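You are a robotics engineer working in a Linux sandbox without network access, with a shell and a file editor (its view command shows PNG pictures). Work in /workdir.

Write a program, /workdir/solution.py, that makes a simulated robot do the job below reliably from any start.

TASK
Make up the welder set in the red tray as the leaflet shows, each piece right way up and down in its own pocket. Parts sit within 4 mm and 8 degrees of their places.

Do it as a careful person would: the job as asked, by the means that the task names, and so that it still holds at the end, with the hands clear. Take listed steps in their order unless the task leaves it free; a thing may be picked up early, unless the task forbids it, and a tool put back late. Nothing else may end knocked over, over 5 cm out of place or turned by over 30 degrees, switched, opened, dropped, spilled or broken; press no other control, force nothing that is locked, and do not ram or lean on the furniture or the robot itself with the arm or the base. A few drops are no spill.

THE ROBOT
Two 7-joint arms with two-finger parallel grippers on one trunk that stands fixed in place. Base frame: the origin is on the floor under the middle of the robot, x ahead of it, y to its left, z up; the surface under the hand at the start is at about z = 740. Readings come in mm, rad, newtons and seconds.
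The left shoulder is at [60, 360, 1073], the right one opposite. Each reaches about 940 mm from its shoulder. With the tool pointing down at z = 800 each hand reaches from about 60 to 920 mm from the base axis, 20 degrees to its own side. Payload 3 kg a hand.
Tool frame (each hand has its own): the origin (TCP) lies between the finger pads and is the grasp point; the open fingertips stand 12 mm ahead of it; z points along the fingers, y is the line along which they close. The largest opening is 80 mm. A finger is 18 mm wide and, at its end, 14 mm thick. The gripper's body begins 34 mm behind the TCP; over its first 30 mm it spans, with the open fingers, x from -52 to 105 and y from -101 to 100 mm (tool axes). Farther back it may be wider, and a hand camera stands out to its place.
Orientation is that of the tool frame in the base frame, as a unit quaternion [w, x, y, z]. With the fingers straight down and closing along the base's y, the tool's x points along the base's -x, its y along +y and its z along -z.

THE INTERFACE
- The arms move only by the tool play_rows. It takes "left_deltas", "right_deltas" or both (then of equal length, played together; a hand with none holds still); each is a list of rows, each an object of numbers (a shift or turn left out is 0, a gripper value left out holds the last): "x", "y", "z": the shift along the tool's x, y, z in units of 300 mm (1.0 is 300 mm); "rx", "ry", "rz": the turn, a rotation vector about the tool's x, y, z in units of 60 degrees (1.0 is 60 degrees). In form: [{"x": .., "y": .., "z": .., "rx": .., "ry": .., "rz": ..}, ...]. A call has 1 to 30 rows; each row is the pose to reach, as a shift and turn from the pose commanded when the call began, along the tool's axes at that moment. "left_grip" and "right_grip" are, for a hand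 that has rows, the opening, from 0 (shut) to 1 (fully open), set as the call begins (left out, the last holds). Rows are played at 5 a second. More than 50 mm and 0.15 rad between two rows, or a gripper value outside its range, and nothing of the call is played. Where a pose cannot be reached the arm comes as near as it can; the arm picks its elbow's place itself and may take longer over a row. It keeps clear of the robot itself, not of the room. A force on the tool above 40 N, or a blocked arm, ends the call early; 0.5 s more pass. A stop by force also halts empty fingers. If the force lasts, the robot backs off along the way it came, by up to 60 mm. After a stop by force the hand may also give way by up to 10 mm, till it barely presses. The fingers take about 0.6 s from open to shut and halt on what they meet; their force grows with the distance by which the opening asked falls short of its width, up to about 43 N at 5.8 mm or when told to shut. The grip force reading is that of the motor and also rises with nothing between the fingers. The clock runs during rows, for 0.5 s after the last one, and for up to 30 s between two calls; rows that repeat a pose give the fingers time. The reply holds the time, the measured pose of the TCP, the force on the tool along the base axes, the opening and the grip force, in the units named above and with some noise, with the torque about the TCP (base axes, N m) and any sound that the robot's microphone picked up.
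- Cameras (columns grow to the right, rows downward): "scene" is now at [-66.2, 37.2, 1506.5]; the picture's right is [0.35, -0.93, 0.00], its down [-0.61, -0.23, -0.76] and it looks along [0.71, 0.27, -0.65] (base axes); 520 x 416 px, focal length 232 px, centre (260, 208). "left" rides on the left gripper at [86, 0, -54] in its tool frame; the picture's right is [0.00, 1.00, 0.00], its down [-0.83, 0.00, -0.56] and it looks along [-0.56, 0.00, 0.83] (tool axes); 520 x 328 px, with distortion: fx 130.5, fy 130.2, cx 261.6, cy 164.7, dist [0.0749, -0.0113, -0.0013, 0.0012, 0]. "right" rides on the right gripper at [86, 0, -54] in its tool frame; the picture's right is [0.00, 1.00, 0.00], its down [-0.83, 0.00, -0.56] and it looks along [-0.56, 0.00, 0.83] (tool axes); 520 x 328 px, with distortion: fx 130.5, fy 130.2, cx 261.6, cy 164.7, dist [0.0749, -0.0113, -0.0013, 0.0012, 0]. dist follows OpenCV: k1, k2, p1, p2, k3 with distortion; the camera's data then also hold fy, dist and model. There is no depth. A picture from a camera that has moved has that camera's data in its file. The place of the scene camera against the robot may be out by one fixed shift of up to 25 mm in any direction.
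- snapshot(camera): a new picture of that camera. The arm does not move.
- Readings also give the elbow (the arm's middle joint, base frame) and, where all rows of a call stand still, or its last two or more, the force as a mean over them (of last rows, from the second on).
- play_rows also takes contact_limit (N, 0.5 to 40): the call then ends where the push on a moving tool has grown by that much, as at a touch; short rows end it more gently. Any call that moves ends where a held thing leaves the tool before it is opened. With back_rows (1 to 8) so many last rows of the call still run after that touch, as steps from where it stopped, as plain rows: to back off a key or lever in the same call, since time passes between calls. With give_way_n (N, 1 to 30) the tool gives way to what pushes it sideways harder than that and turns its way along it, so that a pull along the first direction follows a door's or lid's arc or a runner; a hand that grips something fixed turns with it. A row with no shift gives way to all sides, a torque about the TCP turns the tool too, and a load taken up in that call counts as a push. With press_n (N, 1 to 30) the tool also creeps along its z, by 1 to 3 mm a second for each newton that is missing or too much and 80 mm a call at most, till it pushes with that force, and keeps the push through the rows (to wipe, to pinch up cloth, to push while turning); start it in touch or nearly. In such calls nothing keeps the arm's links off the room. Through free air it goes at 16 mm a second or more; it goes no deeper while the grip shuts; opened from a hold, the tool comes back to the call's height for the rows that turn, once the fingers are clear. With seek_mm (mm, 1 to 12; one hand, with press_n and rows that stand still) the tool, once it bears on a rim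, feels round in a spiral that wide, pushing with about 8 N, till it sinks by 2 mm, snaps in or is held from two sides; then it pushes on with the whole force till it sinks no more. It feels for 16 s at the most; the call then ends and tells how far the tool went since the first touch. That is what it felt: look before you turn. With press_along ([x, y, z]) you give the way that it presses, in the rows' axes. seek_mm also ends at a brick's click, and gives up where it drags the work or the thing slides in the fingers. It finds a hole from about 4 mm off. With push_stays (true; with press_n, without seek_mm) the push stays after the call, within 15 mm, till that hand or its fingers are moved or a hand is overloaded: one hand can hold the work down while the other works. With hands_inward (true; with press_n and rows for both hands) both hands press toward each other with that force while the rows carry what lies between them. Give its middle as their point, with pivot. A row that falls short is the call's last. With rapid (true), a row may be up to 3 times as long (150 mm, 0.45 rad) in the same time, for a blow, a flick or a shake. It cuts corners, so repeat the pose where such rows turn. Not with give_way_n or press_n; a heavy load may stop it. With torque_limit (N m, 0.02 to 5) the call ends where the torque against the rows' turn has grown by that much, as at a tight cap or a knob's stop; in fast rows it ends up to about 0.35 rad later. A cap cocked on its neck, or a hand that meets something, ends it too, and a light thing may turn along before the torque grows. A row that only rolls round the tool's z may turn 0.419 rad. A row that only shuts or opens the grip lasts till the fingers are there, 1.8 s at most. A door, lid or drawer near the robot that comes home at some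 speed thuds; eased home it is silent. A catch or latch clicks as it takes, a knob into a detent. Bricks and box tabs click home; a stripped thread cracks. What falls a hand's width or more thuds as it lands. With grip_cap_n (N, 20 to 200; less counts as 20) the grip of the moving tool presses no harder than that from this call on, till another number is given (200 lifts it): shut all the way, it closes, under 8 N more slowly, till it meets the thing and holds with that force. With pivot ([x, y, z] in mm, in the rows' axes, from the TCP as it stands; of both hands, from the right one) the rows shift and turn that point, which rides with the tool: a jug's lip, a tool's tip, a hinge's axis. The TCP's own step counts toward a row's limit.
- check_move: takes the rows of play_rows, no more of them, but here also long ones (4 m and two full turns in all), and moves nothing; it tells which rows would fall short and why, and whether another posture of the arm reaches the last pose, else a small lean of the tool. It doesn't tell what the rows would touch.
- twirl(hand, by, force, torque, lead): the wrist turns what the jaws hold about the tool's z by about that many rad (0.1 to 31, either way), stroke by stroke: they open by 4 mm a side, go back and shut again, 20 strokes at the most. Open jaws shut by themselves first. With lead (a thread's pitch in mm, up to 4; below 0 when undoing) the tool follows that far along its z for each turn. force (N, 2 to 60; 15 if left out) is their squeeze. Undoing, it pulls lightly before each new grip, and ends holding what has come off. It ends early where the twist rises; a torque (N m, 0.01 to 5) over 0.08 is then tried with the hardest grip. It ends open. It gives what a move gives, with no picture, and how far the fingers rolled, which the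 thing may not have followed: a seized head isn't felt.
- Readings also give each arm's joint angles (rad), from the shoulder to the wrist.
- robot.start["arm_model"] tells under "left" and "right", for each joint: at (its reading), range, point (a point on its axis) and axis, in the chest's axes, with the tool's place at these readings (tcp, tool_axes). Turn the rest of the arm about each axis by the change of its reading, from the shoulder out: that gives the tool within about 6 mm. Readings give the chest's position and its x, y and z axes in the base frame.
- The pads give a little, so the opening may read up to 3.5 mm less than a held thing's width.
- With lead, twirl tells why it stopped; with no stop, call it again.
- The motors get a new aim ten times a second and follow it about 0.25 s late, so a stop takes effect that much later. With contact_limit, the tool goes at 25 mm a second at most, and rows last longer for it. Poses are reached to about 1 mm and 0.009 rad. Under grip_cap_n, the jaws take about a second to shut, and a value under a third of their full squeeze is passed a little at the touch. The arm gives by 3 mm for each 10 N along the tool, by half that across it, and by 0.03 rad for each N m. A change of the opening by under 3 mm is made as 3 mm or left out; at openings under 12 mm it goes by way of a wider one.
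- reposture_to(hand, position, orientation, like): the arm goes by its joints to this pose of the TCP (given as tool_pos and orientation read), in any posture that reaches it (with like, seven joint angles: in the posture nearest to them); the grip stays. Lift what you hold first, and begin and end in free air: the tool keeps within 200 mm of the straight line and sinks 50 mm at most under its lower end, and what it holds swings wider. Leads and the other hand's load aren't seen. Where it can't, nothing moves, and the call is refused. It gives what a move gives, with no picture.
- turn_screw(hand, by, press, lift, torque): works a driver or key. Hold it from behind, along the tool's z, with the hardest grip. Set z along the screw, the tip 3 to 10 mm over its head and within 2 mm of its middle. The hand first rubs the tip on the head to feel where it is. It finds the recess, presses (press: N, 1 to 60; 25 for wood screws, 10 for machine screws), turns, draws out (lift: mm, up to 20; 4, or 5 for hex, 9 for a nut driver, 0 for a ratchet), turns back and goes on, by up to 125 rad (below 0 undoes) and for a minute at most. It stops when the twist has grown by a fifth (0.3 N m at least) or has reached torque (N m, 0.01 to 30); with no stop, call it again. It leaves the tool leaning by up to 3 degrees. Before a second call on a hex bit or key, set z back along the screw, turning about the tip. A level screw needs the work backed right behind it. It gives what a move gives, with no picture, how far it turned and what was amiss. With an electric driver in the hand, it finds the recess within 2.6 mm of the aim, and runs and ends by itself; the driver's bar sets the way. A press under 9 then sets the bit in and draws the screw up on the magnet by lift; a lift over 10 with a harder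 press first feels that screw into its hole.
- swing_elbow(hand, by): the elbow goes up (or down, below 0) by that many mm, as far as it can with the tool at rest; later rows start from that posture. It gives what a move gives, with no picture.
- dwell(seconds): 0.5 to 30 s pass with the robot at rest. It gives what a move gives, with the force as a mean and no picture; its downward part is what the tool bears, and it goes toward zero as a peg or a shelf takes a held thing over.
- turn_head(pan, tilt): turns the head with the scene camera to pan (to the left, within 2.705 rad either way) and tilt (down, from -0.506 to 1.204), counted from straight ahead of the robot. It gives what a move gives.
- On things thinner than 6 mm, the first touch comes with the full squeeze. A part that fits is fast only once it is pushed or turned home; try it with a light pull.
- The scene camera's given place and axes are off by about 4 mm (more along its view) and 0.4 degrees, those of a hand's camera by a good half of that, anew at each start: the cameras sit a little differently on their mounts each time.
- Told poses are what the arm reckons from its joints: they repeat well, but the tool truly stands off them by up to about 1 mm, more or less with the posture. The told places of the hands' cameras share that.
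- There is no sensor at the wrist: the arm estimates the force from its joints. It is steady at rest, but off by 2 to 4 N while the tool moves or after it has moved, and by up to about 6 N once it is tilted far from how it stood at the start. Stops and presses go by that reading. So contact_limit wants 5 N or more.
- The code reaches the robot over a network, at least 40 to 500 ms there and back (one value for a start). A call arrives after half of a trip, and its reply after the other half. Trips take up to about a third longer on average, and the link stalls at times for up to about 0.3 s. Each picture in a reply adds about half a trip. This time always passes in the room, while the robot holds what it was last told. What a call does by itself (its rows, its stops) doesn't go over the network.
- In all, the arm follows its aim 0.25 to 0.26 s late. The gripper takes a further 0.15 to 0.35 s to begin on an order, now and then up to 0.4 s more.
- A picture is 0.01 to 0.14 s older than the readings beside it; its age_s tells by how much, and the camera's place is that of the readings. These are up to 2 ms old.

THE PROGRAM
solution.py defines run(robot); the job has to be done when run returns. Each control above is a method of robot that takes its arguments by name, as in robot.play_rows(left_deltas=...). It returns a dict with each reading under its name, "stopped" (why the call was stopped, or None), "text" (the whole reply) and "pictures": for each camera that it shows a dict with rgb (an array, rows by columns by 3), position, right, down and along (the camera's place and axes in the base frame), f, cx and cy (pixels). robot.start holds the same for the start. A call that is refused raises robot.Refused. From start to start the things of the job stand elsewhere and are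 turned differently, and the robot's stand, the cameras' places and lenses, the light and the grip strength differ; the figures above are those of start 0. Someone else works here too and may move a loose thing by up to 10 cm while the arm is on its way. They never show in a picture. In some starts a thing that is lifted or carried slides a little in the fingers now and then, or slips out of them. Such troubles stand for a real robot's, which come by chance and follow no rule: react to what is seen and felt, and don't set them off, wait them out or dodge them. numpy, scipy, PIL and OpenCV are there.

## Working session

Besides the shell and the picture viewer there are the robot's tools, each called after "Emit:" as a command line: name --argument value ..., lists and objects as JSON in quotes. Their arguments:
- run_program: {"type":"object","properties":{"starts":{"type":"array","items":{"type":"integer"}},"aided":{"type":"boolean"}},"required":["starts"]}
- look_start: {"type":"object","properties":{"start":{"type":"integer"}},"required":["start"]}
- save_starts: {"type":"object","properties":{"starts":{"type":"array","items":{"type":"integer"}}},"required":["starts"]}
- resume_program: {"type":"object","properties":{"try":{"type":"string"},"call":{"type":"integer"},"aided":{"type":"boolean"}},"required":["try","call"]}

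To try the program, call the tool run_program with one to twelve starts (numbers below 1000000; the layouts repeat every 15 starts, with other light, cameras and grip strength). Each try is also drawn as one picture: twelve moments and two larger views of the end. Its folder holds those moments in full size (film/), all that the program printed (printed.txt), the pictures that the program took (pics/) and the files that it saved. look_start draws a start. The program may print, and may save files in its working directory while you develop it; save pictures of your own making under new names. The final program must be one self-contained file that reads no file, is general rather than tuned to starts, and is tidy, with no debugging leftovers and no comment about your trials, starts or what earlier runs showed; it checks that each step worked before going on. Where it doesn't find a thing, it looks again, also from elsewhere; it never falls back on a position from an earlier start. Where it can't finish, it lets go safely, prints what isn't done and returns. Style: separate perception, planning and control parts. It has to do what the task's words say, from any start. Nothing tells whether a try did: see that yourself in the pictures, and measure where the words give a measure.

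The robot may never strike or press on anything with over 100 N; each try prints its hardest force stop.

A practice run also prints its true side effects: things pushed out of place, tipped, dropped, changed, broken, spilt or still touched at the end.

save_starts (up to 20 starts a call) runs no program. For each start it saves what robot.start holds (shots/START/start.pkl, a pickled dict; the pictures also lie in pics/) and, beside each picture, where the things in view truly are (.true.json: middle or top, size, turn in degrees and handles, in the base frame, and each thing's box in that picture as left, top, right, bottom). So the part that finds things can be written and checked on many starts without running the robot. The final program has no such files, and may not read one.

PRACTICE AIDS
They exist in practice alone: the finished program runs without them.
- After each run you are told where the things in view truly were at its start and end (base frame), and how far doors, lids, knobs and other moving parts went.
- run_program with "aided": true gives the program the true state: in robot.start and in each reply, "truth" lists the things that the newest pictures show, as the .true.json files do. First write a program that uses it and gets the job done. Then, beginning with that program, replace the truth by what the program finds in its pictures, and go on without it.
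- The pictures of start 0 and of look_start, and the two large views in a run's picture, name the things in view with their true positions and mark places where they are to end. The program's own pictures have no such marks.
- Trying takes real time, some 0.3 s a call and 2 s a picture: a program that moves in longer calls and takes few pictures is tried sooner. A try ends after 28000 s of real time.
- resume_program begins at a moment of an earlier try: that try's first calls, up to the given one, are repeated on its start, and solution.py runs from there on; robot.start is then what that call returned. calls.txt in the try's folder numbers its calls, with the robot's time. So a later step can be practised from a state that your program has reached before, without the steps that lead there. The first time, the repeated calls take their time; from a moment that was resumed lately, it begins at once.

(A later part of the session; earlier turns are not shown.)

View /workdir/v/last44.png

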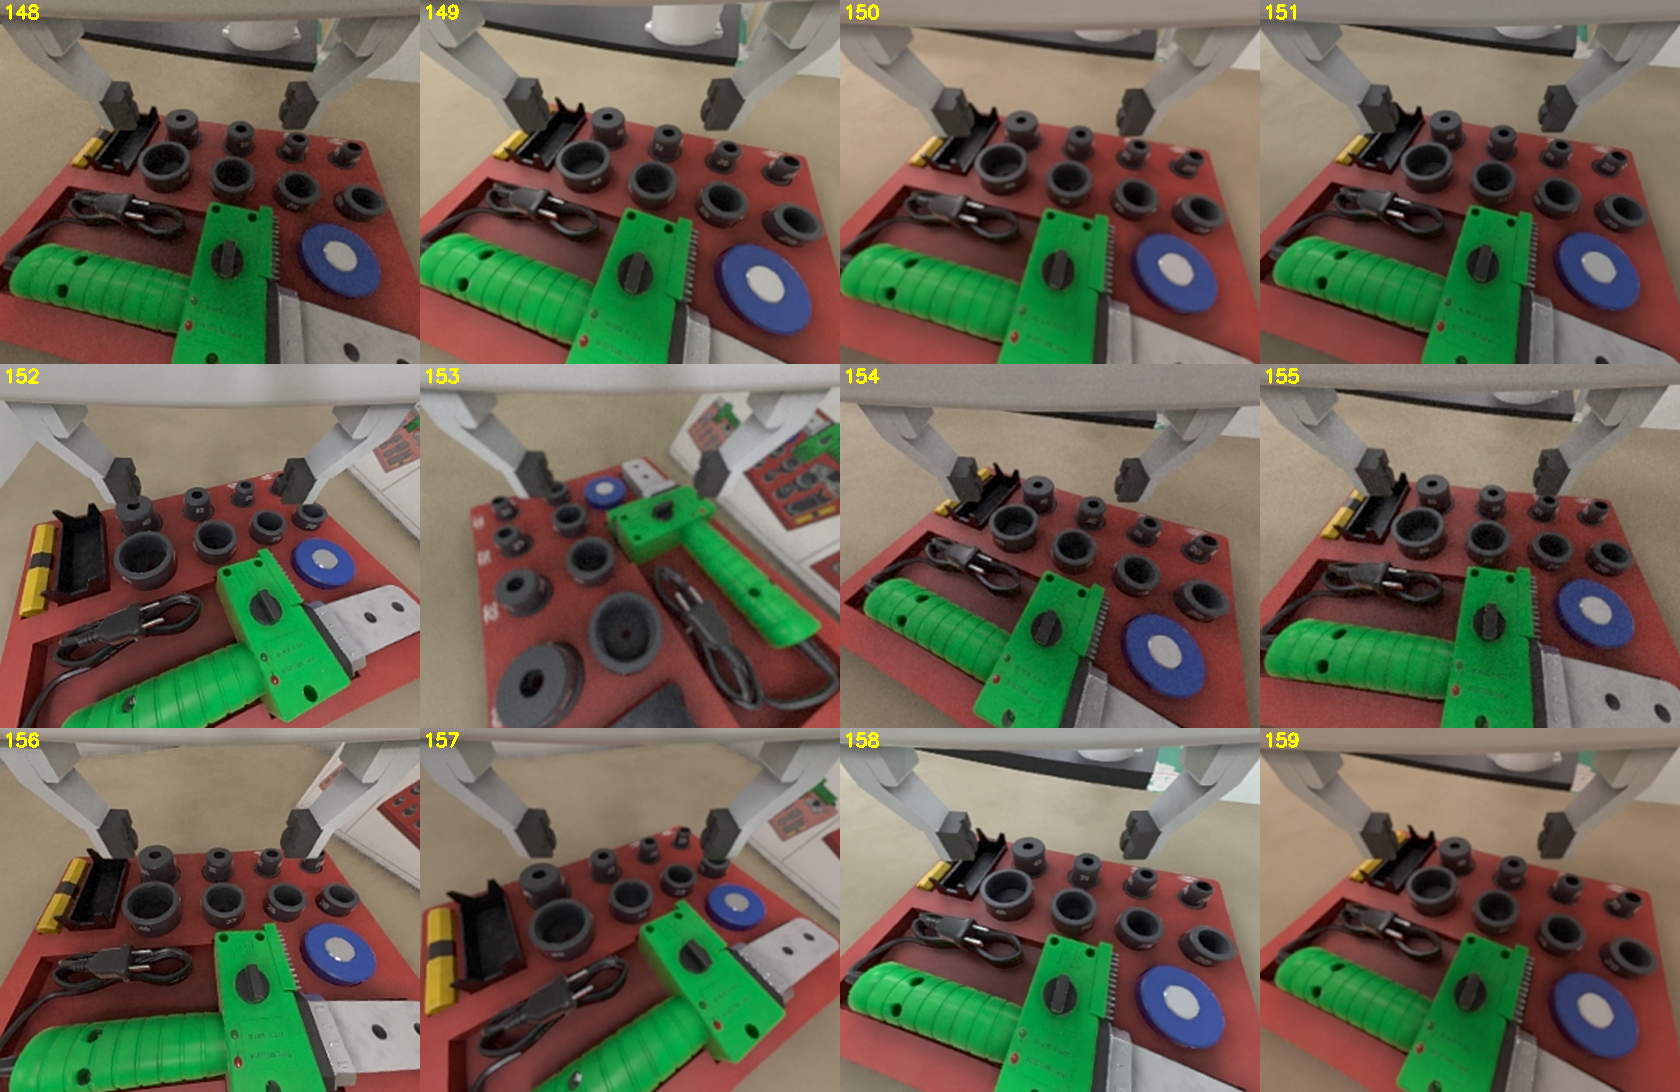

